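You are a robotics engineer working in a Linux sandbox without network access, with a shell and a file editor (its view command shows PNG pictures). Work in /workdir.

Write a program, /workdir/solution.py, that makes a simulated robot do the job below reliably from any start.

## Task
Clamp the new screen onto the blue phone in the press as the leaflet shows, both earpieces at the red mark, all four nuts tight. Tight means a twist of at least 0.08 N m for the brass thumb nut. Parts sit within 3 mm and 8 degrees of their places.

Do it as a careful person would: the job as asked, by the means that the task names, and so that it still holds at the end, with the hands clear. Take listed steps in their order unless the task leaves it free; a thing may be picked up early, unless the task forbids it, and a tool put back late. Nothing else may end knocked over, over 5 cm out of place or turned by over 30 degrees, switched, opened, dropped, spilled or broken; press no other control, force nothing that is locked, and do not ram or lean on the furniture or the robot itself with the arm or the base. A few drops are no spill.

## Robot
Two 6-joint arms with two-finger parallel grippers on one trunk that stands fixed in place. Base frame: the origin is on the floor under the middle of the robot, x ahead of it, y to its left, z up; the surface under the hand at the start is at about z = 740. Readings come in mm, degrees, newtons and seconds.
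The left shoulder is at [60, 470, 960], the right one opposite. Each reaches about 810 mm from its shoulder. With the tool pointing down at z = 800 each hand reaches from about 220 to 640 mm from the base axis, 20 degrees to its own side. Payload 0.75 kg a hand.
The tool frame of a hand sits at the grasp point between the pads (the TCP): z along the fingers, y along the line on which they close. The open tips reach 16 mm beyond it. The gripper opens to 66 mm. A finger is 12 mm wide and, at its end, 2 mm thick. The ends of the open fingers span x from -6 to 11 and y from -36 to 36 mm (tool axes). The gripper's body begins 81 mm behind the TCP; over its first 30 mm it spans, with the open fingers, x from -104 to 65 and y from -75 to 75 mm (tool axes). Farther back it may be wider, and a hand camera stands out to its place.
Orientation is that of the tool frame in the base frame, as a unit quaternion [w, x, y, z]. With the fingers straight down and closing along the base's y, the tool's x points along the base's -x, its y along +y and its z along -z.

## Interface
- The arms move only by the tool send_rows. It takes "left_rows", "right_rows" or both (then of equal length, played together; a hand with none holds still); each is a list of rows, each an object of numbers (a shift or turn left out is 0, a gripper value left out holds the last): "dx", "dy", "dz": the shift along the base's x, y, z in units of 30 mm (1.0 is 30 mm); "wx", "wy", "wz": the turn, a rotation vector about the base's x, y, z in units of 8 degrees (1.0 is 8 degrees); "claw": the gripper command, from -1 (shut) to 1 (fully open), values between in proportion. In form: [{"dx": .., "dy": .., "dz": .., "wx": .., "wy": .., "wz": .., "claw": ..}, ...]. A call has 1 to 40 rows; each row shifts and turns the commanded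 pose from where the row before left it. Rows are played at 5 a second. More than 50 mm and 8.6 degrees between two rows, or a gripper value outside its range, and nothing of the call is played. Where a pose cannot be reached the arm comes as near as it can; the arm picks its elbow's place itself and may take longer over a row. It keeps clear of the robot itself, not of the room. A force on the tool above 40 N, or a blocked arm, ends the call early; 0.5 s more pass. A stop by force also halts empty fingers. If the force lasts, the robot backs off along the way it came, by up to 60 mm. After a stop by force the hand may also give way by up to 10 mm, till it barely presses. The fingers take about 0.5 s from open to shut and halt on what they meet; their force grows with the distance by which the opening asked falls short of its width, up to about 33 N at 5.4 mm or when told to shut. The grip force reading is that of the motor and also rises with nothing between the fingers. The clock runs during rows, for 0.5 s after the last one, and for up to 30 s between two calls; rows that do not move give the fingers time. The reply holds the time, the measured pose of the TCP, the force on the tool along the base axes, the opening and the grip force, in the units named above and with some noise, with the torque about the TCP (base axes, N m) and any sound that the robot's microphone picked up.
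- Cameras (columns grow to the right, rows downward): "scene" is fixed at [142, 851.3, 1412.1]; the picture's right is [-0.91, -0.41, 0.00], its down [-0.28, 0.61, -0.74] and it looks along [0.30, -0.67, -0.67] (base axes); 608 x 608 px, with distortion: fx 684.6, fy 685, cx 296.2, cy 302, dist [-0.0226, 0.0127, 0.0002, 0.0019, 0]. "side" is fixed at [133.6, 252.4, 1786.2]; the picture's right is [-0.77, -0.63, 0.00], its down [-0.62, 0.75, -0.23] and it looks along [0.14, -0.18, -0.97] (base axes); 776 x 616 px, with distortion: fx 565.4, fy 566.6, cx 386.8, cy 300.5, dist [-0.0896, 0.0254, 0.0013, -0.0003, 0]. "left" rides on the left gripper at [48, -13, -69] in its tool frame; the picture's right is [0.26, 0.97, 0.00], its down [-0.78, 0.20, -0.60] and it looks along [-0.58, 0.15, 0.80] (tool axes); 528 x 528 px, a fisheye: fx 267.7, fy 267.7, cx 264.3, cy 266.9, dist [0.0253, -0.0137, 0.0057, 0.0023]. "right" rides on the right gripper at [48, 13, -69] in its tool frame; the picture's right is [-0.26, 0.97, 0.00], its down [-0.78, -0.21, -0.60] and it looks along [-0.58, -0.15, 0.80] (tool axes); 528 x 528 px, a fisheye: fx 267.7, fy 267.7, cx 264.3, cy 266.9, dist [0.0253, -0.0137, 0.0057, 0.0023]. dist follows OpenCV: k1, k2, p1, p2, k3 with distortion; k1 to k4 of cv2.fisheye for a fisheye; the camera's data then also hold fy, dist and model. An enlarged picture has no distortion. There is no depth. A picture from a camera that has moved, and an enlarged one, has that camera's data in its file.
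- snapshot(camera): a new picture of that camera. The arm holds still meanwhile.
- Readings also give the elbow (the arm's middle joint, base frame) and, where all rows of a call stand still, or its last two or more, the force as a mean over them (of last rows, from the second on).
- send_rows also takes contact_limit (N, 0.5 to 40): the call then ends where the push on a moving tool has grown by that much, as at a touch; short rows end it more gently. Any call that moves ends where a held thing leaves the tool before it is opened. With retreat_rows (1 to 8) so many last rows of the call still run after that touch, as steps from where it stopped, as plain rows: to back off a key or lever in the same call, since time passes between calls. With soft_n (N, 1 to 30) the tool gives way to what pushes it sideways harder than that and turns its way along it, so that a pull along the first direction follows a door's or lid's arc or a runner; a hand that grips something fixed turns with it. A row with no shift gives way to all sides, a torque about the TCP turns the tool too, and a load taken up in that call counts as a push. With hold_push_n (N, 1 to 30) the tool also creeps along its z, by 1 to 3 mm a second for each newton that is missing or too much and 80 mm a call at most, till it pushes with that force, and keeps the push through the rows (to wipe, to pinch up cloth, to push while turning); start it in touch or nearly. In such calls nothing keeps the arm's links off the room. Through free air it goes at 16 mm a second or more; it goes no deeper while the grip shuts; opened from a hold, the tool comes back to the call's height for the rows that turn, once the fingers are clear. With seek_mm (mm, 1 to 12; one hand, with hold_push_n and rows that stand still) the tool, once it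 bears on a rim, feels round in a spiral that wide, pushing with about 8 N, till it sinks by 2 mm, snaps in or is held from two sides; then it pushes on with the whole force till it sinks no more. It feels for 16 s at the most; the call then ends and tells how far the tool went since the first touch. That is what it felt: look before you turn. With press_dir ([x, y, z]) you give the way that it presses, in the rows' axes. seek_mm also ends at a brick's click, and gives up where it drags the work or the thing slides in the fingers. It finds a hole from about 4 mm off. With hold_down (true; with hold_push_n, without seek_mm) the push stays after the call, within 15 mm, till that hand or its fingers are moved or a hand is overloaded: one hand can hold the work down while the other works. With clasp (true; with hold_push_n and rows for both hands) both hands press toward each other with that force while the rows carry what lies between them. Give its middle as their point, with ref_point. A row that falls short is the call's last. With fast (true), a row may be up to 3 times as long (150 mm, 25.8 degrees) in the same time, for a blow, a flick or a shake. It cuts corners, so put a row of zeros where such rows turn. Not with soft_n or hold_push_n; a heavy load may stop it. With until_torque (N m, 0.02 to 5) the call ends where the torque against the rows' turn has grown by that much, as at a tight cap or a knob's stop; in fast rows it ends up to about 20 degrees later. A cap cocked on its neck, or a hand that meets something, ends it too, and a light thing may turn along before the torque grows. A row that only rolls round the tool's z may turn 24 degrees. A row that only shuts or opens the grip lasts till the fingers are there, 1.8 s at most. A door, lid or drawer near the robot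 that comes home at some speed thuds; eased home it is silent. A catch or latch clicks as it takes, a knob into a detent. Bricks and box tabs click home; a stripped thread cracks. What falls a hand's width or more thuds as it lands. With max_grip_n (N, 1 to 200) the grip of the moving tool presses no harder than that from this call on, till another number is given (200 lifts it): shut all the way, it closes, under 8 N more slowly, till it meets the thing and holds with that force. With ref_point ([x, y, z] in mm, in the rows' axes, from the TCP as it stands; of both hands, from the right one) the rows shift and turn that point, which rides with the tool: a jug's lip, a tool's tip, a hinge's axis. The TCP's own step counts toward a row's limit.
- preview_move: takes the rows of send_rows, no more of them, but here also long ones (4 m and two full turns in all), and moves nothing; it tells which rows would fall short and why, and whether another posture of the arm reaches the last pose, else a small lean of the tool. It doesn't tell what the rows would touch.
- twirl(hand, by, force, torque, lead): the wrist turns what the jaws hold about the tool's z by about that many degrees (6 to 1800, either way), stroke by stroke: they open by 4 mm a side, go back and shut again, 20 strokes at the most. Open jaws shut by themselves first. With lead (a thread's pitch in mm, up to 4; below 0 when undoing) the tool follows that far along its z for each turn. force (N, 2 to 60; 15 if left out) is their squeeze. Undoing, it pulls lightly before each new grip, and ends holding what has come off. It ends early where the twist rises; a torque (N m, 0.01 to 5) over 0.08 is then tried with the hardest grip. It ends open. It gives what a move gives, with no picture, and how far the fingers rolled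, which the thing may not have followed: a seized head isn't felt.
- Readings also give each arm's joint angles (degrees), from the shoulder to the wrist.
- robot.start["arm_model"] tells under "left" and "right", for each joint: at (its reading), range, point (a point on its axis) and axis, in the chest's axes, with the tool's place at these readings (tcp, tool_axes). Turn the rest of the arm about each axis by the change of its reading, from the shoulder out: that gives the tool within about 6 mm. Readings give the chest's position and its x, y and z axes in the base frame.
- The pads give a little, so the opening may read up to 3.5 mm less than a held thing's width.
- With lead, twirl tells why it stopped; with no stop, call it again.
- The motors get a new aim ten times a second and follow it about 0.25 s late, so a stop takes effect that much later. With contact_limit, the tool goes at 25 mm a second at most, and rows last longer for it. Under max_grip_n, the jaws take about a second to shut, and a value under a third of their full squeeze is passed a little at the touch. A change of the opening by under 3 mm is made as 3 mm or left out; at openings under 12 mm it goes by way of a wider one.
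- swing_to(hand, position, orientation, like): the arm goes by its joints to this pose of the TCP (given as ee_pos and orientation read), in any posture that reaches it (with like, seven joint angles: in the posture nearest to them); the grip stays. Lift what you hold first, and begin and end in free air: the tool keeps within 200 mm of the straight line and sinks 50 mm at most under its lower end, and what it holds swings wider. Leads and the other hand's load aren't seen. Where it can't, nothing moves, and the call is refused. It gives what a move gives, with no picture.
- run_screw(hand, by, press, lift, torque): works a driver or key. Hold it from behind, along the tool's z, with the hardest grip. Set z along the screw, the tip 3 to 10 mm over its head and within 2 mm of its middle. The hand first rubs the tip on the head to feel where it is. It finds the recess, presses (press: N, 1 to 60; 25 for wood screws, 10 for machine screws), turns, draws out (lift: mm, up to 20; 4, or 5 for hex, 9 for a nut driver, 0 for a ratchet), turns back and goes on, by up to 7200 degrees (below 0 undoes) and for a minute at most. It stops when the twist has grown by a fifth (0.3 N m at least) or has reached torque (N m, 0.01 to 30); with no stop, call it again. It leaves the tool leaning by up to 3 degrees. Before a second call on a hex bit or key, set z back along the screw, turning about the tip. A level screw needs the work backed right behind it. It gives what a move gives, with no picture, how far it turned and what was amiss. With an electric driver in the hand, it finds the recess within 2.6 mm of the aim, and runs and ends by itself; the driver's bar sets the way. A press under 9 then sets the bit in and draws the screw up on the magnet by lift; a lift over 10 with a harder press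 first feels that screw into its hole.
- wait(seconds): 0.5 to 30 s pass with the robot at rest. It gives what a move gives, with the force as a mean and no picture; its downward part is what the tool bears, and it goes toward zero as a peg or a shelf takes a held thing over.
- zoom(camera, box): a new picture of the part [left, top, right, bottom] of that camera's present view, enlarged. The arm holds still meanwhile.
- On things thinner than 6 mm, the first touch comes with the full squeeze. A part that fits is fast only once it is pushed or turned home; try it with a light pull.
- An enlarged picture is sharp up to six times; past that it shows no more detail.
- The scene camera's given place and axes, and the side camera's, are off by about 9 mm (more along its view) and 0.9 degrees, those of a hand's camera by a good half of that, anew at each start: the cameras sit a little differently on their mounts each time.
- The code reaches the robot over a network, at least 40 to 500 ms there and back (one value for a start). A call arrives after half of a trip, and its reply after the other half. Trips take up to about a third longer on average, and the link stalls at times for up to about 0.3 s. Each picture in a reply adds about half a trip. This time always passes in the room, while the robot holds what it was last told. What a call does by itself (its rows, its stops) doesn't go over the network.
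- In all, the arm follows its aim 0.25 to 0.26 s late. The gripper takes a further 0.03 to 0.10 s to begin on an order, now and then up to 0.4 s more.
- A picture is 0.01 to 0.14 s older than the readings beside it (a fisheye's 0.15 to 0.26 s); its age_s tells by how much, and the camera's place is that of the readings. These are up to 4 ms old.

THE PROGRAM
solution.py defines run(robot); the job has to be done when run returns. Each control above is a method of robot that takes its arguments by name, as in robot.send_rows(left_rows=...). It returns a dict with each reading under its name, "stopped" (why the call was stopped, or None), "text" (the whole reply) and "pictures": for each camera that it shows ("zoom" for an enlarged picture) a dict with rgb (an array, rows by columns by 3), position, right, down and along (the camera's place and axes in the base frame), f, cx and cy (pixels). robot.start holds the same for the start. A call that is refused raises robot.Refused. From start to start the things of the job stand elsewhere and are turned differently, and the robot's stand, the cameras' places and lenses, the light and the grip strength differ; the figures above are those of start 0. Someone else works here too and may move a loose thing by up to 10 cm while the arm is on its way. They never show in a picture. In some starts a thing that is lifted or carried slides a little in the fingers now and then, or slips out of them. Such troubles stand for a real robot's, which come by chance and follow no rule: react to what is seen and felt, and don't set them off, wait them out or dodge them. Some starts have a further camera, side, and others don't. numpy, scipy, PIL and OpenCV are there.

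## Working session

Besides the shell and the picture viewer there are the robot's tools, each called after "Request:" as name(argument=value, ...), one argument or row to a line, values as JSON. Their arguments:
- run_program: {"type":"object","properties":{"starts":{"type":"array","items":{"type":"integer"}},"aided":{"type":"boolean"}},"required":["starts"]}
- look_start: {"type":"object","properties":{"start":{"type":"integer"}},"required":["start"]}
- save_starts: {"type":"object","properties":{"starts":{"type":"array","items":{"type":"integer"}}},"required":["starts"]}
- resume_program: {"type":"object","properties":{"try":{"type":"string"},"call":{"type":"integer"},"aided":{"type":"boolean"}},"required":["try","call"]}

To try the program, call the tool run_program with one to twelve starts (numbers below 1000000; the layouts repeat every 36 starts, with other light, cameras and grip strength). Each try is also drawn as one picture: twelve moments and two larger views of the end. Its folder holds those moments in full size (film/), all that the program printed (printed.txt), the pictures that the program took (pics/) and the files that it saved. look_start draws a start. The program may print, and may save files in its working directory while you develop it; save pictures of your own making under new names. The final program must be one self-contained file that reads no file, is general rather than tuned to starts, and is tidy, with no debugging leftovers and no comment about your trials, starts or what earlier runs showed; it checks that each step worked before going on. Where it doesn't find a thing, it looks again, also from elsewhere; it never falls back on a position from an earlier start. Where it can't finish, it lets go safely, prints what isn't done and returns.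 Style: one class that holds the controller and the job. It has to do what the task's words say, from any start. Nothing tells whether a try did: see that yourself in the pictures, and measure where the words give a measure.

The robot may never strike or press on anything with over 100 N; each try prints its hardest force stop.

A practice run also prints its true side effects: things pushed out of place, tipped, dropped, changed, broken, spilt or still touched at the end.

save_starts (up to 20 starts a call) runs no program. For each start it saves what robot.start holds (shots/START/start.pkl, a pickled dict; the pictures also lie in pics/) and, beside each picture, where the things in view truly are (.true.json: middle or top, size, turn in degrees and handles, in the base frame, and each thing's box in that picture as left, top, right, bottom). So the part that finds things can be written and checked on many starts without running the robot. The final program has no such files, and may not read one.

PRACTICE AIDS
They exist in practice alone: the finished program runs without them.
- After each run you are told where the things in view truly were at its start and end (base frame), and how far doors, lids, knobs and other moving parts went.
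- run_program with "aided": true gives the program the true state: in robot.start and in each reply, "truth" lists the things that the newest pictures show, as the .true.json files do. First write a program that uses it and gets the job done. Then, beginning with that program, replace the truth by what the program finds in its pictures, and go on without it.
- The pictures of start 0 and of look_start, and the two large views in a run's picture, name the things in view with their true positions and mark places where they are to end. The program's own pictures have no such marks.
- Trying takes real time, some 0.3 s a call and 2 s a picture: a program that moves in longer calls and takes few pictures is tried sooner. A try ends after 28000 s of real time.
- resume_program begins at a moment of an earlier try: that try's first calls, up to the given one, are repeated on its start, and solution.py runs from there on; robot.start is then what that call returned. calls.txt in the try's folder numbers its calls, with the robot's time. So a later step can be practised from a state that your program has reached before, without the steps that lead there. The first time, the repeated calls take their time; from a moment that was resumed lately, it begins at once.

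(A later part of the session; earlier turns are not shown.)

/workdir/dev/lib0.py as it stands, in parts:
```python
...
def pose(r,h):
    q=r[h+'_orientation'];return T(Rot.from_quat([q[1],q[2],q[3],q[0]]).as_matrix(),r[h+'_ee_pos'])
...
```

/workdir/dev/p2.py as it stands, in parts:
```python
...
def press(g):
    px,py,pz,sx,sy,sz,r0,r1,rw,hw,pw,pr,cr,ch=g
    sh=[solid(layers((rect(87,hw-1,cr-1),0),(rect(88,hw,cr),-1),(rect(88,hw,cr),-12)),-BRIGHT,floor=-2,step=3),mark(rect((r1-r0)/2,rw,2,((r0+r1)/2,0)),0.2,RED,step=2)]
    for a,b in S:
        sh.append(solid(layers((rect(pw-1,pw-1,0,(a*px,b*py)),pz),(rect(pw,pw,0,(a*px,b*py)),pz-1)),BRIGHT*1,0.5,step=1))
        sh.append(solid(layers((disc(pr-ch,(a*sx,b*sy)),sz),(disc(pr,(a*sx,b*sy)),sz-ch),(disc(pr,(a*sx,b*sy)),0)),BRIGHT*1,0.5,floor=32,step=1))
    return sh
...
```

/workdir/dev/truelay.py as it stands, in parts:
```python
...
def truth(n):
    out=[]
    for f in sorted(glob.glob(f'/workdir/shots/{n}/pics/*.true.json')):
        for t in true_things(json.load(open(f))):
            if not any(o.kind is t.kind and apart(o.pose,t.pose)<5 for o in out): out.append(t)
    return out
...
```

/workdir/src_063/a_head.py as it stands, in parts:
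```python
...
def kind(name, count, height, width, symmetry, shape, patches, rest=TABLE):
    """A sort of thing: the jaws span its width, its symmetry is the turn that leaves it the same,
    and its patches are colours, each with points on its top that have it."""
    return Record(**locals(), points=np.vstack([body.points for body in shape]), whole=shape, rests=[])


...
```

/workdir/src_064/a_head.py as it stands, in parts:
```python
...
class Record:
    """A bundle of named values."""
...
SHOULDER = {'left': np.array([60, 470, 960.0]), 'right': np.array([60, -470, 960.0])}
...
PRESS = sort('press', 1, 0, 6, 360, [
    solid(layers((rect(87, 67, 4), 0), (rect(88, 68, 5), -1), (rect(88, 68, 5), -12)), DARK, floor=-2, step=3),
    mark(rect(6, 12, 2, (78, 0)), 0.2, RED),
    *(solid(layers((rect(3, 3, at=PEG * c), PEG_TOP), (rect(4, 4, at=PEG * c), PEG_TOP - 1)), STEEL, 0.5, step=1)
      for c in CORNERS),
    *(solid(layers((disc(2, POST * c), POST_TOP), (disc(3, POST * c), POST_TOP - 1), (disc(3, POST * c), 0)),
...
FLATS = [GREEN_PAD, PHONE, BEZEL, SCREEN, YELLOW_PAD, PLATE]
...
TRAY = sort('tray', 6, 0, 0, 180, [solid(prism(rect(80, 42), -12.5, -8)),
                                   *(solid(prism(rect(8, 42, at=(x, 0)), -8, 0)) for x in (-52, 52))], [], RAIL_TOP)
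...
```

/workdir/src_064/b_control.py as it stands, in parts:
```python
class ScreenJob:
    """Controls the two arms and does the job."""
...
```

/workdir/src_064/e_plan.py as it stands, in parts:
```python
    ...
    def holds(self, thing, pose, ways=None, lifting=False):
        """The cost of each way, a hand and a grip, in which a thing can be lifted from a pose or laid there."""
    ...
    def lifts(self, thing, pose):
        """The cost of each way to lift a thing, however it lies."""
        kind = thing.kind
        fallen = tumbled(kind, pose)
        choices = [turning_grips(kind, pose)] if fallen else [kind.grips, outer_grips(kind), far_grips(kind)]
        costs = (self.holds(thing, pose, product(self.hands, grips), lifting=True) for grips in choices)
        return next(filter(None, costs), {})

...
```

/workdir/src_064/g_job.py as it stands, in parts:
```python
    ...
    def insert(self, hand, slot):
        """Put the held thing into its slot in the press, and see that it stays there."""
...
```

```bash
cd /workdir; cat src/f_handle.py; cat dev/mk.sh; cat dev/aid.py
```

```text
    # ------------------------------------------------------------------ handling

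    def neighbours(self, thing, pose):
        """The things that may hide a part of one at this pose."""
        return [other for other in [self.press, *self.things] if other is not thing
                and apart(other.pose, pose) < (45 if other.kind.rests and thing.kind.rests else 110)]

    def picture_of(self, hand, kind, pose, margin):
        if kind is STOP or kind is NUT:
            return self.close_up(hand, carry(pose, kind.points), margin)
        return self.look(hand)

    def locate(self, hand, thing, error=5.0):
        """Look for a thing near where it is believed to lie; tell whether it is there."""
        kind, pic = thing.kind, self.picture_of(hand, thing.kind, thing.pose, 10 + 2 * error)
        on_table = underside(kind, thing.pose) < TABLE + 0.01
        loose = [1, 0.4, 0.4] if tilt(thing.pose) < 0.01 else [2, 2, 2] if on_table else [6, 6, 6]
        seen = self.measure(hand, pic, shape_at(kind, thing.pose), thing.pose, [error, error, *loose, error],
                            self.neighbours(thing, thing.pose), error)
        if seen.share < (0.35 if kind is PRESS else 0.5):
            return False
        thing.pose = seen.place if tilt(seen.place) > 3 else level(*seen.place[:3, 3], heading(seen.place))
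        return True

    def held_at(self, hand):
        return self.tool(hand) @ hand.hold

    def check_hold(self, hand, error=2.0):
        """Measure how the held thing sits in the fingers."""
        kind, guess = hand.held.kind, self.held_at(hand)
        pic, fits = self.picture_of(hand, kind, guess, 30), {}
        for doubt in error, 1, 9:
            lean = 0.7 if kind is NUT and doubt < 9 else 1.5 * doubt
            spread = [doubt, 1.5, doubt, 1, lean, 1] if kind in FLATS else [doubt, doubt, doubt, lean, lean, doubt]
            seen = self.measure(hand, pic, shape_at(kind, hand.held.pose), guess, spread, span=1.5 * doubt)
            fits[seen] = seen.share - 0.02 * doubt
            if doubt == error and seen.share > 0.75:
                break
        seen = max(fits, key=fits.get)
        if seen.share < (0.25 if kind is PLATE else 0.5) or self.opening(hand) < kind.width - 4:
            raise Trouble(f'the {kind.name} has slipped')
        hand.hold = hand.mount @ seen.pose
        hand.held.pose = self.held_at(hand)

    def straddle(self, hand, thing, grip):
        """Find a thing from close above, and bring the open fingers down round it."""
        kind = thing.kind
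        self.call_on(hand)
        self.set_jaws(hand, WIDEST)
        self.travel(hand, shift(z=40) @ thing.pose @ grip.pose, still=2)
        if not self.locate(hand, thing):
            raise Trouble(f'the {kind.name} is not where it was')
        if kind.width + 14 < WIDEST:
            self.set_jaws(hand, kind.width + 14)
        goal = thing.pose @ grip.pose
        above = shift(z=kind.height + 4 - grip.tips) @ goal
        self.go(hand, above)
        self.settle(hand, above @ TIPS, TIPS, across=1.5, up=3, yaw=1.5, lean=1.5, tries=5)
        if np.linalg.norm(gap(self.tool(hand), above)[:3]) > 12:
            raise Trouble(f'the {hand.side} hand does not get down to the {kind.name}')
        self.go(hand, goal, speed=10)
        self.settle(hand, goal @ TIPS, TIPS, across=1.0, up=1.2, yaw=0.8, tries=6)
        if kind.height - grip.tips < 4:
            self.lower(hand, TIPS, 2.5)

    def grasp(self, hand, kind):
        self.shut_jaws(hand, 14 if kind in (GREEN_PAD, BEZEL, SCREEN, YELLOW_PAD) else 200)
        if not -4 < self.opening(hand) - kind.width < (5 if kind is STOP else 2):
            raise Trouble(f'the fingers have missed the {kind.name}')

    def pick(self, hand, thing, grip):
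        self.straddle(hand, thing, grip)
        self.grasp(hand, thing.kind)
        hand.held, hand.origin = thing, self.tool(hand)
        hold = inv(hand.origin @ TIPS) @ thing.pose
        hand.hold = TIPS @ turn(*np.degrees(np.cross((hold @ grip.laid)[:3, 1], [0, 1, 0]))) @ hold
        self.go(hand, shift(z=35) @ hand.origin, speed=10, still=2)
        self.check_hold(hand, 3)

    def steer(self, hand, *poses, speed=4):
        """Move the held thing through these poses, also where it touches."""
        self.go(hand, *(pose @ inv(hand.hold) for pose in poses), speed=speed, touching=True)

    def let_go(self, hand):
        """Open the fingers a little, and rise straight up."""
        self.set_jaws(hand, self.opening(hand) + 10)
        hand.held = None
        self.go(hand, self.within_reach(hand, shift(z=50) @ self.tool(hand)), speed=15, still=2)

    def set_down(self, hand, tool):
        """Leave the held thing where the tool is at this pose; it comes to rest between the fingers."""
        self.travel(hand, shift(z=20) @ tool)
        self.go(hand, tool, speed=5, touching=True)
        self.relax(hand)
        self.set_jaws(hand, self.opening(hand) + 5)
        self.play(hand, [{}] * 6)
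        self.let_go(hand)

    def overhang(self, hand):
        """How far the fingertips reach below the held thing."""
        return max(0.0, -(inv(hand.hold) @ TIPS)[2, 3])

    def height(self, hand, slot):
        return self.held_at(hand)[2, 3] - slot[2, 3]

    def wiggle(self, hand, radius, sink=0.0):
        """Let the aim of the held thing circle and sink."""
        arc = np.linspace(0, 4 * np.pi, 13)
        swell = radius * np.sin(arc / 4)
        path = np.c_[swell * np.cos(arc), swell * np.sin(arc), -sink * arc / arc[-1]]
        self.ease(hand, hand.hold, *np.diff(path, axis=0), speed=5)

    def slip_on(self, hand, slot, entry):
        """Lower the held thing over the pegs or posts whose tips stand entry above its slot."""
        sunk, loose = max(entry - 4, 1.9), 1 if hand.held.kind is NUT else 2
        for attempt in range(8):
            above = shift(*0.2 * attempt * np.array([np.cos(2.4 * attempt), np.sin(2.4 * attempt)]), entry + 3.5) @ slot
            self.go(hand, shift(z=8) @ above @ inv(hand.hold), above @ inv(hand.hold), speed=6)
            self.settle(hand, above, hand.hold, 0.6, 1.5, 0.5 if hand.held.kind.symmetry else 9)
            self.lower(hand, hand.hold, self.height(hand, slot) - entry + min(8, entry + 1))
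            if self.height(hand, slot) > sunk:
                self.ease(hand, hand.hold, (*gap(self.held_at(hand), slot)[:2], 0))
                self.wiggle(hand, 2 + loose / 2, 2)
            if self.height(hand, slot) < sunk:
                self.wiggle(hand, 1, self.height(hand, slot) + loose)
            self.check_hold(hand)
            held = self.held_at(hand)
            if self.height(hand, slot) < sunk and apart(held, slot) < 4 and tilt(held) < 4.5 * loose:
                return
        raise Trouble(f'the {hand.held.kind.name} does not go on')

    def dip(self, hand, slot, rim):
        """Dip one long edge of the held part between the stops, slide it to them, lower it and level it."""
        inward, side = np.sign(carry(inv(slot), SHOULDER[hand.side])[:2])
        edge, first, bottom = shift(y=29 * side), min(4, rim), rim - self.overhang(hand)

        def dipped(y, depth, roll):
            return slot @ shift(0.3 * inward, side * y, rim - depth) @ turn(x=-side * roll) @ inv(edge)

        self.go(hand, *(dipped(19, depth, 12) @ inv(hand.hold) for depth in (-20, -6)), speed=8)
        self.settle(hand, dipped(19, -6, 12) @ edge, hand.hold @ edge, 0.8, 2, 0.5)
        self.steer(hand, dipped(19, first, 12), *(dipped(30.5, first, roll) for roll in (12, 8, 5)))
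        self.settle(hand, dipped(30, first, 5) @ edge, hand.hold @ edge, 0.5, 1.5, 0.5, tries=8)
        depth = np.clip(bottom, first, 12)
        self.lower(hand, hand.hold, depth - first)
        self.steer(hand, dipped(29.5, depth, 0), dipped(29, bottom + 0.5, 0), speed=3)

    def lay_in(self, hand, slot):
        """Lay the held part between the stops; where an end stays on top of them, try again farther from it."""
        rim = self.press.pose[2, 3] + STOP.height - slot[2, 3]
        for _ in range(3):
            self.dip(hand, slot, rim)
            for _ in range(3):
                self.check_hold(hand)
                corners = carry(inv(slot) @ self.held_at(hand), layers((rect(60, 27), 0)))
                if corners[:, 2].max() < max(1.2, min(rim - 2, self.overhang(hand) + 5)):
                    return
                away = -unit(corners[:, 2] @ np.sign(corners[:, :2]))
                self.ease(hand, hand.hold, (*gap(self.held_at(hand), slot @ shift(*2 * away))[:2], 0))
                self.wiggle(hand, 2.5, 1)
            self.check_hold(hand)
            self.steer(hand, shift(z=rim + 8) @ self.held_at(hand))
            slot = slot @ shift(*1.2 * away)
        raise Trouble(f'the {hand.held.kind.name} does not go between the stops')

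    def wound(self, hand):
        """How far the wrist is rolled clockwise."""
        return SIDE[hand.side] * hand.aim[5]

    def spin(self, hand, nut):
        """Give a gripped nut that is still far from its seat a whole stroke at once, leaning on it lightly."""
        left = nut.slot[2, 3] - THREAD_END - PITCH * STROKE / 180
        self.lower(hand, TIPS, 2)
        try:
            self.roll(hand, STROKE - self.wound(hand), until_torque=0.05)
        except Trouble:
            left = PITCH
        nut.slot = level(*nut.slot[:2, 3], THREAD_END + left)

    def knurl(self, hand, nut):
        """The angle at which the teeth of the gripped nut stand in the fingers."""
        pic = self.picture_of(hand, NUT, nut.pose, 15)
        seen = self.measure(hand, pic, NUT.shape, nut.pose, [2, 2, 1, 0.5, 0.5, 1], span=2)
        centred = inv(hand.mount) @ shift(*(hand.mount @ seen.pose)[:3, 3]) @ DOWN
        rings = [layers((disc(radius, count=360), NUT.height)) for radius in (10.3, 11.3, 11.6, 11.9)]
        colours = sample(pic['image'], project(pic, carry(centred, rings)))
        notches = np.linalg.norm(colours[1:] - colours[0], axis=2).sum(0)
        return np.angle(np.fft.rfft(notches)[TEETH], deg=True) / TEETH

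    def wrench(self, hand, nut, friction):
        """Turn the gripped nut in steps; it is tight once it resists and stays behind the hardest grip."""
        twists, step, angle = [], SMALL_STEP, self.knurl(hand, nut)
        while self.wound(hand) < STROKE - 8 and self.opening(hand) > NUT.width - 2.5:
            felt = self.roll(hand, step, still=1) - friction
            before, angle = angle, self.knurl(hand, nut)
            behind = (before - angle) % (360 / TEETH)
            twists = twists + [felt] if step == SMALL_STEP and abs(behind - step) < 1.8 else []
            step = SMALL_STEP if abs(wrap(behind, 360 / TEETH)) > 1.8 or felt > 1.5 * TIGHT else BIG_STEP
            if len(twists) >= 3 and np.mean(twists[-3:]) > TIGHT:
                return True
        return False

    def centre(self, hand, nut, across):
        """Bring the tool's axis onto that of the straddled nut."""
        foot = self.tool(hand) @ shift(z=TIP + 3)
        self.settle(hand, shift(*gap(foot, nut.pose)[:3]) @ foot, shift(z=TIP + 3), across, 1.5, 5, 2, 4)

    def run_down(self, hand, nut):
        """Screw the straddled nut down till it is tight; the back strokes show the wrist's own friction."""
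        friction = []
        for _ in range(12):
            self.set_jaws(hand, NUT.width + 24)
            self.centre(hand, nut, 3)
            friction.append(self.roll(hand, -STROKE - self.wound(hand)))
            if not self.locate(hand, nut, 3):
                raise Trouble('the nut is not on its post')
            self.centre(hand, nut, 0.8)
            self.grasp(hand, NUT)
            if nut.slot[2, 3] > THREAD_END + 1.3 * PITCH:
                self.spin(hand, nut)
            elif self.wrench(hand, nut, np.median(friction)) and nut.pose[2, 3] < PRESS_TOP + THREAD_END + 3.5:
                return
            self.relax(hand)
        raise Trouble('the nut does not get tight')

    def pull(self, hand, path):
        """Drag the gripped press along a path, with a limited force that slants upward to ease the friction."""
        start, slack, done = self.tool(hand), hand.slack.copy(), 0
        tools, last = [pose @ inv(path[0]) @ start for pose in path], len(path) - 1
        step = gap(start, tools[-1])[:3] / last
        force, limit = 5 * unit(step[:2]), 14
        try:
            for ahead in range(2 * last + 10):
                goal = tools[int(np.clip(min(done + 1.6, 1 + ahead / 2), 1, last))]
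                miss = gap(self.tool(hand), goal)
                force += 0.2 * miss[:2]
                force *= min(1, limit / np.linalg.norm(force))
                lift = 0.85 * np.linalg.norm(force) + miss[2]
                hand.slack = slack + GIVE * (np.r_[force, lift] @ self.rates(hand, TIPS)[:3])
                self.go(hand, goal, speed=10, touching=True)
                limit = np.clip(limit + (27 - np.linalg.norm(self.now[hand.side + '_force'])) / 2, 2, 14)
                done = gap(start, self.tool(hand))[:3] @ step / (step @ step)
                if done > last - 0.4:
                    break
        finally:
            hand.slack = slack
            nearest = int(np.clip(done + 0.5, 0, last))
            self.stands.append(shift(*gap(tools[nearest], self.tool(hand))[:2]) @ path[nearest])
        self.go(hand, shift(z=start[2, 3] - self.tool(hand)[2, 3]) @ self.tool(hand), speed=10, touching=True)

#!/bin/bash
# mk.sh [RUNDIR STATE [CALL]]
cd /workdir; python3 dev/build.py
if [ -n "$1" ]; then sed "s|#RESUME|j.resume('/workdir/runs/$1/$2.pkl',${3:-None})|" dev/full.py > solution.py; else cp dev/full.py solution.py; fi
"""Development helpers: truth seeds, state pickles."""
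import pickle,time,os
from job import *
import job,resource
resource.setrlimit(resource.RLIMIT_DATA,(2200<<20,2200<<20))
np.set_printoptions(precision=2,suppress=True,linewidth=220)
KINDS={'screen press':PRESS,'orange corner stop':STOP,'green rubber pad':GREEN_PAD,'open blue phone':PHONE,'white screen bezel':BEZEL,'new phone screen':SCREEN,'yellow rubber pad':YELLOW_PAD,'pressure plate':PLATE,'red clamp bar':BAR,'brass thumb nut':NUT}
def true_things(tr):
    tr=tr['things'] if isinstance(tr,dict) else tr;out=[]
    for t in tr:
        k=KINDS.get(t['name'])
        if k is None: continue
        x,y,_=t['centre'];z=t['foot_top_z'][0]
        if k is PRESS: P=level(x,y,752,t['yaw']+90)
        elif k is STOP: P=level(x,y,z,t['yaw']+180)@shift(-7,-7)
        elif k in (BAR,NUT): P=level(x,y,z,t['yaw'])
        else: P=level(x,y,752.5 if abs(z-752.5)<1 else z,t['yaw']+90)
        out.append(Record(kind=k,pose=P,slot=None))
    return out
ALL=[PRESS,STOP,BAR,NUT]+FLATS+[BAR_ON_EDGE]
class P(pickle.Pickler):
    def persistent_id(s,o):
        for i,k in enumerate(ALL):
            if o is k: return i
class U(pickle.Unpickler):
    def persistent_load(s,i): return ALL[i]
    def find_class(s,m,n): return Record if n in('SimpleNamespace','Record') else super().find_class(m,n)
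def save(j,name):
    d={k:v for k,v in j.__dict__.items() if k not in('robot',) and not callable(v)}
    P(open(name+'.pkl','wb')).dump(d);print('SAVED',name,'t',j.now['time_s'],'call',j.calls)
def load(j,path):
    d=U(open(path,'rb')).load()
    if 'time_s' in j.now: assert abs(j.now['time_s']-d['now']['time_s'])<1.0,('wrong call',j.now['time_s'],d['now']['time_s'])
    j.__dict__.update(d)
    for t in j.trays: t.kind=TRAY
    for h in j.hands:
        if not hasattr(h,'friction'): h.friction=FRICTION.copy();h.slack=np.zeros(6)
    for t in j.things:
        if not hasattr(t,'slot'): t.slot=inv(j.press.pose)@t.pose if t.seated else None
def xyz(P): return np.r_[P[:3,3],twist(P)[3:]]
def drawfit(pic,shape,pose,others=(),k=1.5):
    im=cv2.resize(np.ascontiguousarray(pic['rgb'][:,:,::-1]),None,fx=k,fy=k,interpolation=cv2.INTER_CUBIC)
    rim=outline(shape,pose,others)
    if len(rim.points)<2: return im
    miss,rows,scale,strength,seen=find_edges(pic,rim,pose,0.6)
    for p,m,s,sc in zip(project(pic,carry(pose,rim.points)),miss,strength,scale):
        q=(p+0.5)*k-0.5
        if 0<=q[0]<im.shape[1] and 0<=q[1]<im.shape[0]:
            cv2.circle(im,(int(q[0]*16),int(q[1]*16)),18,(0,255,0) if s>0.3 and abs(m)<max(0.9,0.5*sc) else (255,0,255),-1,cv2.LINE_AA,4)
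    return im
import inspect
class Dev(ScreenJob):
    n=0;goal=None;verbose=True
    def __init__(self,robot):
        self.calls=0;me=self
        class Proxy:
            start=robot.start;Refused=robot.Refused
            def __getattr__(s,name):
                def f(**k):
                    me.calls+=1;return getattr(robot,name)(**k)
                return f
        super().__init__(Proxy())
    def keep(self,tag):
        self.state_no=getattr(self,'state_no',0)+1;save(self,f'c{self.calls}')
    def make(self,m):
        self.keep('');g=m.way[1];aside=m.step.__name__=='lay_aside'
        print(f"== t{self.now['time_s']:.0f}",m.thing.kind.name,m.way[0].side[0].upper(),'tilt%.0f'%tilt(m.thing.pose),g.style or 'NUDGE','cost %.0f'%m.cost,'from',xyz(m.thing.pose)[[0,1,2,5]].round(),*(('to',xyz(m.goal)[[0,1,5]].round()) if aside else ('slot',xyz(m.goal)[[0,1,2,5]].round())))
        super().make(m)
    def tighten(self,hand,nut,grip):
        self.keep('');print(f"== t{self.now['time_s']:.0f} tighten",hand.side,xyz(nut.slot)[:3]);super().tighten(hand,nut,grip)
    def tug(self,*a):
        self.keep('');super().tug(*a)
    def knurl(self,hand,nut):
        a=super().knurl(hand,nut)
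        if self.rolled: self.steps_log.append(f'{self.rolled[1]*100:.0f}/{(self.angle-a)%10:.1f}')
        self.angle=a;return a
    def roll(self,hand,angle,*a,**k):
        r=super().roll(hand,angle,*a,**k);self.rolled=(angle,r-getattr(self,'fric',0));return r
    def wrench(self,hand,nut,f):
        self.steps_log=[];self.rolled=None;self.fric=f
        try: r=super().wrench(hand,nut,f)
        finally: print('   steps',' '.join(self.steps_log))
        print(f"   wrench {r} friction {f:.2f} wound {self.wound(hand):.0f}",self.opening(hand));return r
    def spin(self,hand,nut):
        super().spin(hand,nut);print(f"   spin {nut.slot[2,3]:.1f} wound {self.wound(hand):.0f} seen z {nut.pose[2,3]-PRESS_TOP:.1f}",self.opening(hand))
    def find_again(self,thing,last_seen):
        f=super().find_again(thing,last_seen)
        print('   found',f.kind.name,xyz(f.pose)[:3].round(1),'tilt %.0f'%tilt(f.pose),'EDGE'*(f.kind is BAR_ON_EDGE),round(f.merit,2),f"t{self.now['time_s']:.0f}");return f
    def resume(self,path,call=None):
        load(self,path)
        if call: self.calls=call
        steps=ScreenJob.steps(self)
        self.steps=lambda: ([('shift',lambda:self.shift_press([self.press],self.awkwardness))] if all(t.slot is None for t in self.things) else [])+steps[1:]
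    def measure(self,hand,pic,shape,guess,spread,others=(),span=3):
        seen=super().measure(hand,pic,shape,guess,spread,others,span);pics=[pic]
        tag=inspect.stack(0)[1].function
        if tag in('scan','refine','measure_fallen','<listcomp>','sight_press','knurl','inspect'): return seen
        if tag=='<genexpr>':
            if spread[0]>5 : return seen
            tag='aim_at'
        camera=self.camera(hand);name=([k.name for k in ALL if k.shape is shape or getattr(k,'whole',0) is shape]+['?'])[0]
        others=[([solid(layers(*finger(self.opening(hand),s))) for s in(-1,1)],inv(hand.mount))]+[(t.kind.shape,inv(camera)@t.pose) for t in others]
        Dev.n+=1;os.makedirs('fits',exist_ok=True)
        im=drawfit(pics[0],shape,seen.pose,others)
        cv2.putText(im,f'{Dev.n} {tag} {name} {seen.share:.2f} t{self.now["time_s"]:.0f}',(5,22),0,0.7,(0,255,255),2)
        cv2.imwrite(f'fits/{Dev.n:03d}.jpg',im,[cv2.IMWRITE_JPEG_QUALITY,85])
        print(f'  [{Dev.n}] t{self.now["time_s"]:.0f} {tag} {name[:6]} {seen.share:.2f}/{seen.hits:.0f}',twist(inv(guess)@seen.place).round(1))
        return seen
    def snap(self,hand,tag,points=None):
        Dev.n+=1;os.makedirs('fits',exist_ok=True)
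        pic=self.look(hand) if points is None else self.close_up(hand,points)
        im=cv2.resize(np.ascontiguousarray(pic['rgb'][:,:,::-1]),None,fx=1.5,fy=1.5,interpolation=cv2.INTER_CUBIC)
        cv2.putText(im,f'{Dev.n} {tag}',(5,22),0,0.7,(0,255,255),2);cv2.imwrite(f'fits/{Dev.n:03d}.jpg',im)
    def aim_at(self,hand,slot):
        Dev.goal=super().aim_at(hand,slot);return Dev.goal
    def let_go(self,hand):
        Dev.goal=None;super().let_go(hand)
    def shut_jaws(self,hand,f):
        super().shut_jaws(hand,f);print('   shut',self.opening(hand),self.now[hand.side+'_finger_force'])
    def pull(self,hand,path):
        print(f"== t{self.now['time_s']:.0f} pull",hand.side,xyz(path[0])[[0,1,5]],'->',xyz(path[-1])[[0,1,5]]);t=self.tool(hand)
        self.pull_log=[]
        try: super().pull(hand,path)
        finally: print('   forces',*[','.join(map(str,f)) for f in self.pull_log])
        print('   pulled',gap(t,self.tool(hand)).round(1),self.opening(hand),f"t{self.now['time_s']:.0f}")
    def inspect(self,thing,yaw):
        before=Record(kind=thing.kind,pose=thing.pose,merit=thing.merit,eye=thing.eye,slot=None);self.zoomed=None
        super().inspect(thing,yaw)
        hand=self.hands[int(before.pose[1,3]<0)];Dev.n+=1
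        print(f'  [{Dev.n}] t{self.now["time_s"]:.0f} inspect {before.merit:.2f}',xyz(before.pose)[:3].round(),f'-> {thing.merit:.2f}',xyz(thing.pose)[:3].round(),f'tilt {tilt(thing.pose):.0f}')
        if self.zoomed is not None:
            os.makedirs('fits',exist_ok=True);im=drawfit(self.zoomed,thing.kind.whole,inv(self.camera(hand))@thing.pose)
            cv2.putText(im,f'{Dev.n} inspect {thing.merit:.2f} tilt {tilt(thing.pose):.0f}',(5,22),0,0.7,(0,255,255),2);cv2.imwrite(f'fits/{Dev.n:03d}.jpg',im)
            self.before=before;self.zoomed={k:v for k,v in self.zoomed.items() if k!='image'};P(open(f'i{Dev.n:03d}.pkl','wb')).dump({k:v for k,v in self.__dict__.items() if k!='robot' and not callable(v)})
        self.zoomed=None;return thing
    def close_up(self,*a,**k):
        pic=super().close_up(*a,**k)
        if inspect.stack(0)[1].function=='inspect': self.zoomed=pic
        return pic
    def go(self,hand,*a,**k):
        super().go(hand,*a,**k)
        if inspect.stack(0)[1].function=='pull': self.pull_log.append(np.round(self.now[hand.side+'_force']).astype(int).tolist())
    def sight_press(self,hand,error=3.0):
        r=super().sight_press(hand,error)
        if self.things: print('   sight',r,xyz(self.press.pose)[[0,1,5]])
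        return r
def traced(name):
    def f(self,hand,*a,**k):
        r=getattr(ScreenJob,name)(self,hand,*a,**k)
        if Dev.goal is not None and hand.held and Dev.verbose: print(f'     {name:7s}',twist(inv(Dev.goal)@self.held_at(hand)).round(1),np.round(self.now[hand.side+'_force']))
        return r
    return f
for name in('steer','settle','lower','wiggle'): setattr(Dev,name,traced(name))
def logged_drive(self,hand,waypoints,speed,*a,**k):
    before=self.joints(hand)-hand.offsets;prev=(waypoints[-2]-hand.offsets if len(waypoints)>1 else before);old=hand.aim.copy()
    r=ScreenJob.drive(self,hand,waypoints,speed,*a,**k)
    st=[f.function for f in inspect.stack(0)[1:5]]
    with open('drives.pkl','ab') as f: pickle.dump(dict(t=self.now['time_s'],side=hand.side,before=before,prev=prev,goal=waypoints[-1]-hand.offsets,old=old,aim=hand.aim.copy(),after=self.joints(hand)-hand.offsets,slack=hand.slack.copy(),friction=hand.friction.copy(),who=st,held=hand.held and hand.held.kind.name,speed=speed),f)
    return r
Dev.drive=logged_drive
```

```bash
cd /workdir; cat runs/064_start33/printed.txt; ls runs/064_start33 | head; ls runs/064_start33/pics | wc -l; grep -n "left the tool" runs/064_start33/calls.txt | head; tail -5 runs/064_start33/calls.txt; cat dev/pics.py; cat dev/full.py; cat dev/mixsim.py; cat dev/truelay.py
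```

```text
the left arm was stopped: stopped in row 3 (left hand): the held thing left the tool; the commanded pose is now the measured one; looking again
Stopped because there is no way to get the screen into the press. Not done: fitting the screen, fitting the yellow pad, fitting the pressure plate, fitting the clamp bars, fitting the thumb nuts, tightening the nuts, putting the press back.
calls.txt
film
film.png
pics
printed.txt
solution.py
198
626 1110.7 s send_rows
627 1111.8 s send_rows
628 1113.9 s send_rows
629 1114.8 s swing_to
630 1118.2 s send_rows
import sys,glob,cv2,numpy as np
run=f'/workdir/runs/{sys.argv[1]}';t0,t1=map(float,sys.argv[2:4]);step=int(sys.argv[4]) if len(sys.argv)>4 else 1
F=[];P=iter(sorted((f for f in glob.glob(run+'/pics/*.png') if '/000_' not in f),key=lambda f:int(f.split('/')[-1].split('_')[0])))
for l in open(run+'/calls.txt'):
    w=l.split()
    if len(w)>3 and w[3] in('zoom','snapshot'):
        f=next(P)
        if t0<=float(w[1])<=t1: F.append((f,w[1]))
F=F[::-1][::step][::-1];n=len(F);cols=min(n,3) if n<=6 else 4 if n<=12 else 6;size=min(528,1500//cols)
ims=[cv2.putText(cv2.resize(cv2.imread(f),(size,size),interpolation=cv2.INTER_AREA),t,(5,20),0,0.6,(0,255,255),2) for f,t in F]
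while len(ims)%cols: ims.append(np.zeros_like(ims[0]))
cv2.imwrite('/tmp/a.png',np.vstack([np.hstack(ims[i:i+cols]) for i in range(0,len(ims),cols)]))
import sys; sys.path.insert(0,'/workdir/dev')
from aid import *
def run(robot):
    j=Dev(robot)
    #RESUME
    try: j.work()
    except Exception:
        import traceback;traceback.print_exc(file=sys.stdout)
    print('END t',j.now['time_s'],'calls',j.calls,'cpu',round(time.process_time()),'rss',resource.getrusage(0).ru_maxrss>>10)
    print('\n'*3000)
"""Planner-only runs on the true layouts (0-29) and on these shifted and stirred (30+)."""
import sys,time;sys.path.insert(0,'/workdir/dev')
from plansim import *
from truelay import truth
PRESSES=np.array([[t for t in truth(n) if t.kind is PRESS][0].pose[:2,3] for n in range(30)])
def mixed(n):
    rng=np.random.default_rng(n);T=truth(n%30);j=Sim(Record(start={}));j.rng=rng;j.log=[];j.worst=0
    if n>=30:
        d=np.array([rng.choice(PRESSES[:,0]),rng.choice(PRESSES[:,1])])+rng.normal(0,8,2)-PRESSES[n%30]
        for t in T:
            t.pose=shift(*d)@t.pose
            if t.kind is STOP: t.pose=t.pose@shift(7,7)@turn(z=rng.uniform(0,360))@shift(-7,-7)
        for h in j.hands: h.offsets=rng.normal(0,1,6)*[.7,.4,.5,2,2,2]
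    j.press=[t for t in T if t.kind is PRESS][0];j.press.pose[2,3]=PRESS_TOP;j.stands=[j.press.pose];j.things=[t for t in T if t.kind is not PRESS]
    j.trays=[Record(kind=TRAY,pose=t.pose) for t in j.things if t.kind in FLATS]
    x,y=j.press.pose[:2,3];front=max(185,min(x-225,min(t.pose[0,3] for t in j.things)-30))
    j.bare=(GRID[...,0]>front)&(GRID[...,0]<x+230)&(GRID[...,1]<y+410)&(GRID[...,1]>y-480);j.bare|=covered([j.press,*j.trays,*j.things],15)
    while len(j.all_of(NUT))<4:
        t=Record(kind=NUT,pose=level(rng.uniform(front+20,x-20),y+rng.uniform(-330,0),TABLE),slot=None)
        if not (footprint(NUT,t.pose,25)&covered([j.press,*j.trays,*j.things])).any(): j.things.append(t)
    return j
import plansim;plansim.layout=mixed
if __name__=='__main__':
    from multiprocessing import Pool
    N=[]
    for a in sys.argv[1].split(','): N+=range(int(a.split('-')[0]),int(a.split('-')[-1])+1)
    with Pool(2) as p:
        for r in p.imap(one,N): print(r,flush=True)
import sys,json,glob;sys.path.insert(0,'/workdir/dev')
from map import *
def truth(n):
    out=[]
    for f in sorted(glob.glob(f'/workdir/shots/{n}/pics/*.true.json')):
        for t in true_things(json.load(open(f))):
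            if not any(o.kind is t.kind and apart(o.pose,t.pose)<5 for o in out): out.append(t)
    return out
if __name__=='__main__':
    ims=[]
    for n in range(30):
        T=truth(n);j=ScreenJob(Record(start={}));j.press=[t for t in T if t.kind is PRESS][0];j.things=[t for t in T if t.kind is not PRESS]
        j.trays=[Record(kind=TRAY,pose=t.pose) for t in j.things if t.kind in FLATS];j.bare[:]=True
        far=lambda k:max(min(np.hypot(*(t.pose[:3,3]-s)[:2]) for s in SHOULDER.values()) for t in j.things if t.kind in k)
        few=[(t.kind.name[-6:],len(j.lifts(t,t.pose))) for t in j.things]
        print(n,len(T),xyz(j.press.pose)[[0,1,5]].round(),'far stop %.0f bar %.0f nut %.0f flat %.0f'%(far([STOP]),far([BAR]),far([NUT]),far(FLATS)),[f for f in few if f[1]<12])
        ims.append(cv2.resize(draw(j,str(n))[:380],None,fx=.5,fy=.5,interpolation=cv2.INTER_AREA))
    cv2.imwrite('/tmp/a.png',np.vstack([np.hstack(ims[k:k+5]) for k in range(0,30,5)]))
```

```bash
cd /workdir; tail -75 runs/064_start33/calls.txt | awk '{printf "%s %s %s | ",$1,$2,$4}'; python3 dev/pics.py 064_start33 1000 1120; cat dev/plansim.py
```

```text
556 997.6 send_rows | 557 1001.7 send_rows | 558 1002.8 send_rows | 559 1003.9 send_rows | 560 1005.4 send_rows | 561 1007.5 send_rows | 562 1007.6 snapshot | 563 1008.8 send_rows | 564 1011.1 send_rows | 565 1011.3 snapshot | 566 1014.3 send_rows | 567 1015.2 swing_to | 568 1019.2 send_rows | 569 1019.4 snapshot | 570 1020.8 send_rows | 571 1021.9 send_rows | 572 1023.1 send_rows | 573 1024.2 send_rows | 574 1025.7 send_rows | 575 1028.2 send_rows | 576 1028.4 snapshot | 577 1029.4 swing_to | 578 1035.3 send_rows | 579 1035.4 snapshot | 580 1035.7 snapshot | 581 1038.5 send_rows | 582 1039.7 send_rows | 583 1040.9 send_rows | 584 1042.0 send_rows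 | 585 1043.1 send_rows | 586 1047.6 send_rows | 587 1048.7 send_rows | 588 1049.7 send_rows | 589 1050.8 send_rows | 590 1051.9 send_rows | 591 1053.4 send_rows | 592 1055.9 send_rows | 593 1056.2 snapshot | 594 1057.5 send_rows | 595 1059.8 send_rows | 596 1060.0 snapshot | 597 1065.2 send_rows | 598 1066.1 swing_to | 599 1070.0 send_rows | 600 1070.2 snapshot | 601 1071.7 send_rows | 602 1072.8 send_rows | 603 1073.8 send_rows | 604 1075.1 send_rows | 605 1077.0 send_rows | 606 1079.3 send_rows | 607 1079.5 snapshot | 608 1080.5 swing_to | 609 1086.0 send_rows | 610 1086.2 snapshot | 611 1086.5 snapshot | 612 1089.4 send_rows | 613 1090.5 send_rows | 614 1091.8 send_rows | 615 1093.0 send_rows | 616 1094.1 send_rows | 617 1095.4 send_rows | 618 1099.8 send_rows | 619 1100.9 send_rows | 620 1102.1 send_rows | 621 1103.6 send_rows | 622 1103.8 snapshot | 623 1105.1 send_rows | 624 1107.4 send_rows | 625 1107.5 snapshot | 626 1110.7 send_rows | 627 1111.8 send_rows | 628 1113.9 send_rows | 629 1114.8 swing_to | 630 1118.2 send_rows | """Planner-only runs on real and on made-up layouts."""
import sys,glob,time;sys.path.insert(0,'/workdir/dev')
from map import *
RUNS=['045_start0','045_start2']+[f'049_start{k}' for k in (1,3,4,5,6,8,9,10,11,12,13,16)]
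class Sim(ScreenJob):
    def make(s,m):
        m.slot=None if m.step.__name__=='lay_aside' else m.goal
        g=m.way[1];s.log.append(f"{m.thing.kind.name.split()[-1][:4]}{m.way[0].side[0].upper()}{m.cost:.0f}"+('' if m.slot is not None else '>')+(f'/{g.lean:.0f}' if getattr(g,'lean',0)>20 else ''))
        s.worst=max(s.worst,m.cost)
        m.thing.slot=m.slot;m.thing.pose=s.press.pose@m.slot if m.slot is not None else shift(*s.rng.normal(0,1.5,2))@m.goal
    def attempt(s,step,hand,thing,*a):
        if thing is s.press:
            P=a[0].path[-1];P=level(*P[:2,3]+s.rng.normal(0,4,2),PRESS_TOP,heading(P)+s.rng.normal(0,2.5));s.stands.append(P);s.press.pose=P
            for t in s.things:
                if t.slot is not None: t.pose=P@t.slot
            s.log.append(f'PULL{hand.side[0]}({P[0,3]:.0f},{P[1,3]:.0f},{heading(P):.0f})')
        else: thing.slot=level(*thing.slot[:2,3],THREAD_END);thing.pose=s.press.pose@thing.slot
def layout(n):
    rng=np.random.default_rng(n);r=RUNS[n%len(RUNS)]
    j=Sim(Record(start={}));load(j,min(glob.glob(f'/workdir/runs/{r}/c*.pkl'),key=lambda f:int(f.split('/c')[-1][:-4])))
    j.rng=rng;j.log=[];j.worst=0;j.failures=Counter();j.stands=j.stands[:1]
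    j.bare|=covered([j.press,*j.trays,*j.things],15)
    if n<len(RUNS): return j
    front=GRID[np.argmax(j.table()[:,120]),0,0];P=j.press.pose
    c=np.array([rng.uniform(415,572),rng.uniform(-45,115)]);d=np.rint((c-P[:2,3])/CELL).astype(int)
    j.bare=np.roll(j.bare,d,(0,1));front+=d[0]*CELL
    j.bare[GRID[...,0]<185]=False
    j.press.pose=j.stands[0]=level(*c,PRESS_TOP,rng.uniform(-10,10)+180*(rng.random()<.15))
    while True:
        j.trays=[];flats=[]
        for s,ks in((1,FLATS[:3]),(-1,FLATS[3:])):
            T=level(c[0]+rng.uniform(25,95),c[1]+s*rng.uniform(205,275),RAIL_TOP,rng.uniform(-16,16))
            for k,y in zip(ks,(86,0,-86)):
                p=T@shift(y=y);flats.append(Record(kind=k,pose=p,slot=None));j.trays.append(Record(kind=TRAY,pose=p))
        if not (covered(j.trays)&covered([j.press],6)).any(): break
    j.things=flats;j.bare|=covered([j.press,*j.trays],20);tab=j.table()
    for k,(y0,y1) in[(BAR,(-420,110))]*2+[(STOP,(-90,380))]*4+[(NUT,(-400,0))]*4:
        while True:
            t=Record(kind=k,pose=level(rng.uniform(max(front,200)+20,c[0]+10),c[1]+rng.uniform(y0,y1),TABLE,rng.uniform(-180,180)),slot=None)
            if tab[footprint(k,t.pose,5)].all() and not (footprint(k,t.pose,22)&covered([j.press,*j.trays,*j.things])).any(): break
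        j.things.append(t)
    return j
def one(n):
    j=layout(n);t=time.process_time();P=j.press.pose;res='ok';im=draw(j,str(n))
    try:
        j.shift_press([j.press],j.awkwardness)
        for _,s in j.steps()[1:]: s()
    except Trouble as e: res='FAIL '+str(e)
    cv2.imwrite(f'/tmp/sim{n}.png',np.hstack([im,draw(j)]))
    d=apart(j.press.pose,j.stands[0])
    return f"{n} {res} ({P[0,3]:.0f},{P[1,3]:.0f},{heading(P):.0f}) moves {len(j.log)} worst {j.worst:.0f} back {d:.0f} cpu {time.process_time()-t:.0f}: "+' '.join(l for l in j.log if 'v' in sys.argv or 'PULL' in l or '>' in l or '/' in l)
if __name__=='__main__':
    from multiprocessing import Pool
    N=[]
    for a in sys.argv[1].split(','): N+=range(int(a.split('-')[0]),int(a.split('-')[-1])+1)
    with Pool(2) as p:
        for r in p.imap(one,N): print(r,flush=True)
```

View /tmp/a.png

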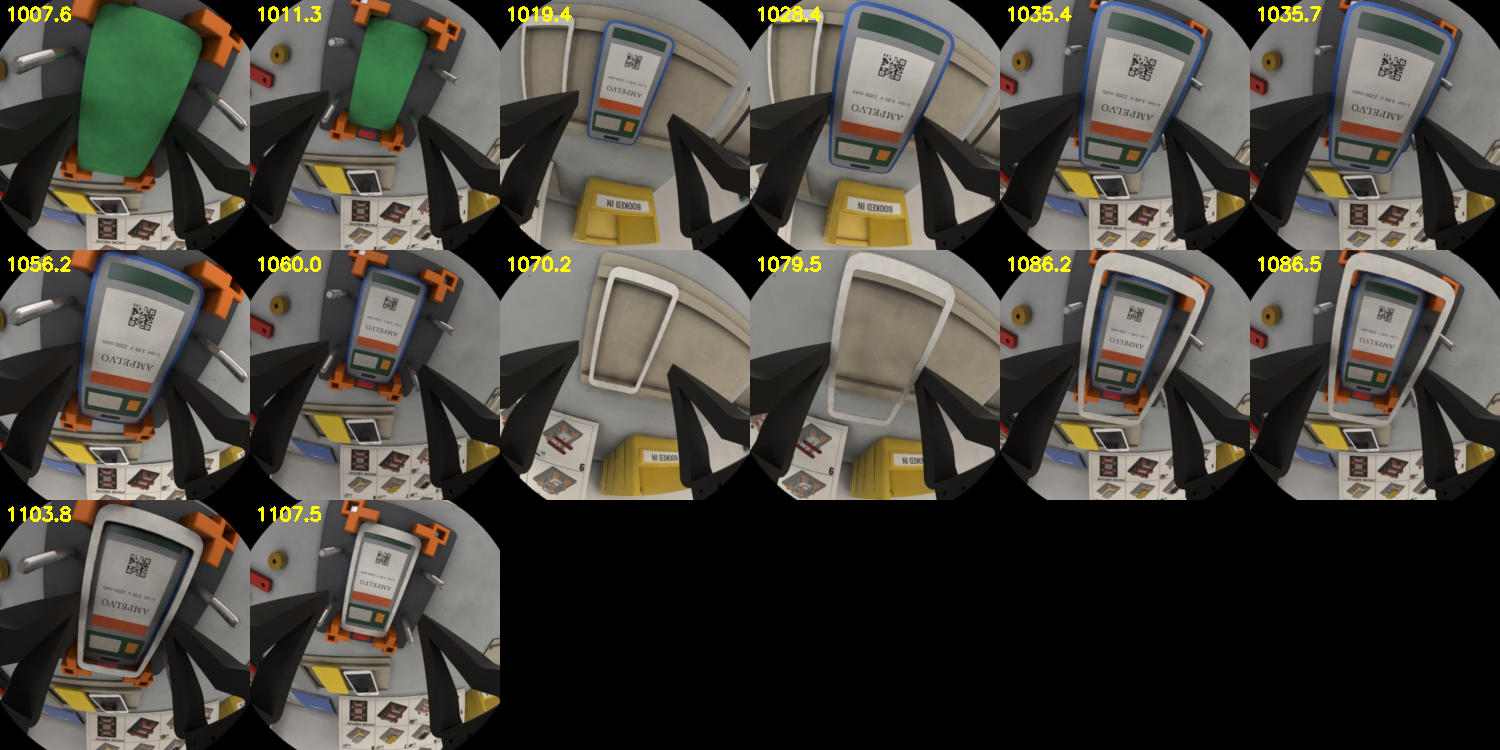

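View /workdir/runs/064_start33/film.png

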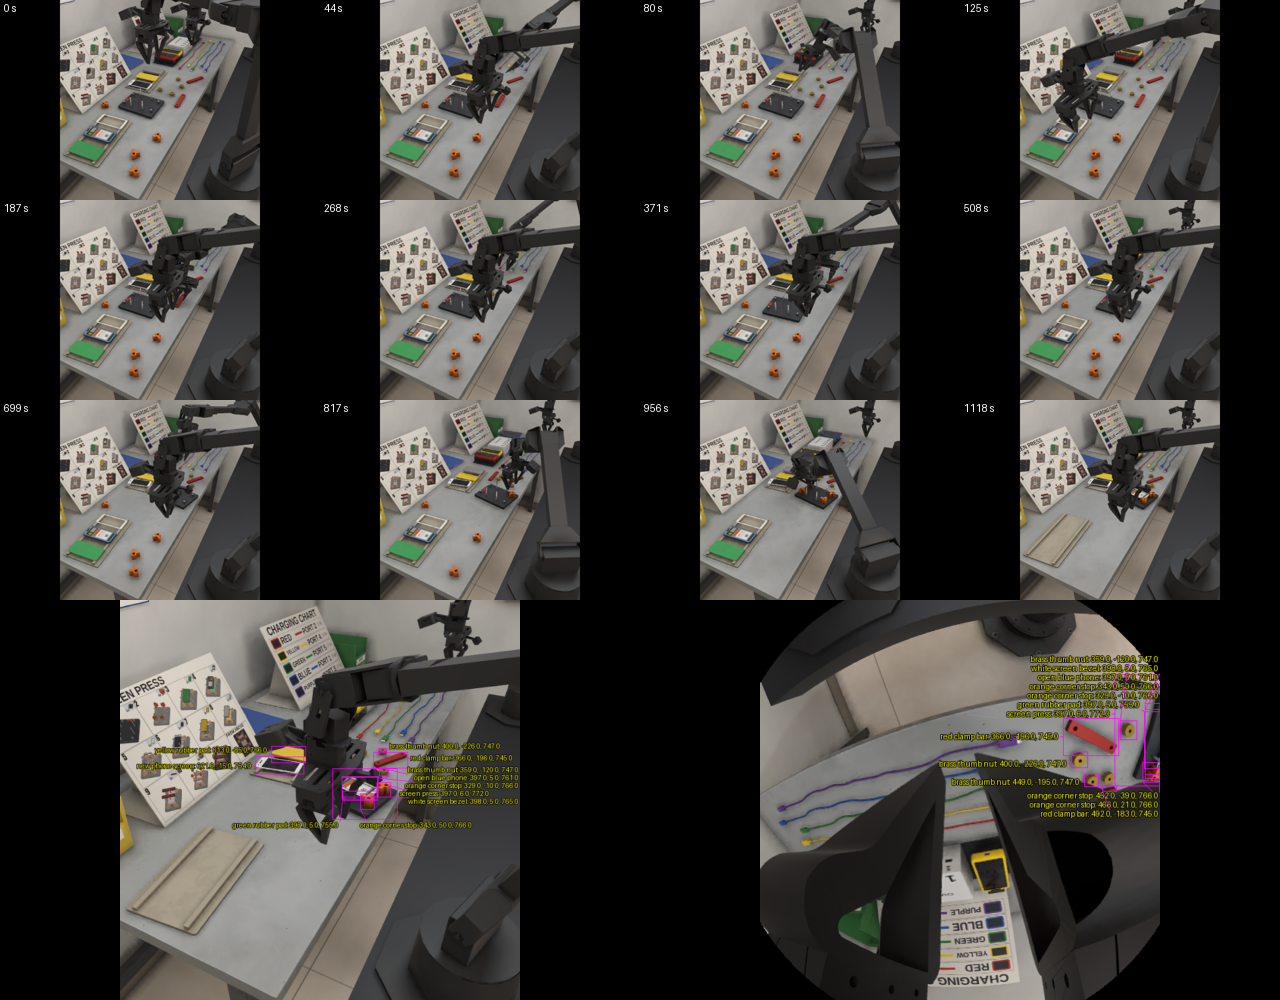

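Request:
save_starts(
  starts=[30,31,32,33,34,35],
)

```text
shots/30: start.pkl, pics/000_scene.true.json, pics/000_right.true.json, pics/000_left.true.json, pics/000_side.true.json
shots/31: start.pkl, pics/000_scene.true.json, pics/000_right.true.json, pics/000_left.true.json, pics/000_side.true.json
shots/32: start.pkl, pics/000_scene.true.json, pics/000_right.true.json, pics/000_left.true.json, pics/000_side.true.json
shots/33: start.pkl, pics/000_scene.true.json, pics/000_right.true.json, pics/000_left.true.json, pics/000_side.true.json
shots/34: start.pkl, pics/000_scene.true.json, pics/000_right.true.json, pics/000_left.true.json, pics/000_side.true.json
shots/35: start.pkl, pics/000_scene.true.json, pics/000_right.true.json, pics/000_left.true.json, pics/000_side.true.json
```

```bash
cd /workdir; cat > /tmp/t1.py <<'E'
import sys;sys.path.insert(0,'/workdir/dev')
from truelay import *
for n in range(36):
    T=truth(n);j=ScreenJob(Record(start={}));j.press=[t for t in T if t.kind is PRESS][0];j.things=[t for t in T if t.kind is not PRESS]
    j.trays=[Record(kind=TRAY,pose=t.pose) for t in j.things if t.kind in FLATS];j.bare[:]=True
    far=lambda t:min(np.hypot(*(t.pose[:3,3]-s)[:2]) for s in SHOULDER.values())
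    out=[]
    for t in j.things:
        if far(t)>640:
            out.append(f"{t.kind.name[-6:]}{xyz(t.pose)[[0,1,5]].round().astype(int).tolist()} {far(t):.0f} n{len(j.holds(t,t.pose,lifting=True))}/{len(j.lifts(t,t.pose))}")
    print(n,len(T),xyz(j.press.pose)[[0,1,5]].round(),*out)
E
python3 /tmp/t1.py; python3 dev/pics.py 064_start33 0 330 3
```

```text
0 16 [367. 159.   7.]
1 16 [465.  55. 178.]
2 16 [486.  38.  -2.]
3 16 [559.  93.  -7.] screen[564, -44, 0] 660 n58/58
4 16 [472.  53.  -9.]
5 16 [504.  -5.   2.]
6 16 [533.  53.   0.] screen[603, -97, -9] 659 n54/54
7 16 [473.  -2.  -3.]
8 16 [465.  -4.  -7.]
9 16 [484. 107.   4.]
10 16 [419.  52.   2.]
11 16 [437.  53.  -4.]
12 16 [433.  15.   1.]
13 16 [538. -17.  -1.] bezel[621, 138, 14] 652 n63/63
14 16 [530.  48.   8.] screen[623, -107, -9] 670 n38/38
15 16 [444.  63.   3.]
16 16 [501. 110.   3.]
17 16 [540. 141.  -3.] screen[566, -29, -11] 671 n11/11
18 16 [472.  50.  12.] r stop[635, 75, 136] 697 n5/5
19 16 [481.  40.   5.]
20 16 [519. -50.  -4.] bezel[607, 95, -3] 663 n72/72
21 16 [495.  91.  -3.] screen[582, -83, -7] 650 n75/75
22 16 [479. -58.  -7.]
23 16 [517. 163.  -2.] r stop[685, 132, -177] 710 n0/15 screen[572, 21, -2] 681 n26/26 ow pad[569, -65, -2] 650 n78/78
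24 16 [517. -12.  -2.]
25 16 [530.  41.  -7.]
26 16 [554. -12.   0.] bezel[628, 145, 14] 654 n61/61 screen[626, -148, 0] 651 n88/88
27 16 [462.  98.  -1.]
28 16 [549. 140.   0.] screen[628, -16, -14] 727 n0/13 ow pad[607, -99, -14] 661 n38/38
29 16 [528. 104.  -6.] screen[627, -63, -6] 698 n4/4 ow pad[618, -149, -6] 644 n94/94
30 16 [464.  50.   0.]
31 16 [417.  44. 176.] r stop[574, 9, -164] 691 n6/6 r stop[638, 122, 147] 674 n2/2
32 16 [472. 158.  -3.] screen[565, -30, -1] 670 n38/38
33 16 [514. 150.   0.] r stop[666, 240, -172] 648 n5/5 screen[609, 1, 3] 722 n0/17 ow pad[613, -85, 3] 674 n53/53
34 16 [503.  35.   2.]
35 16 [452.  39.   4.]
```

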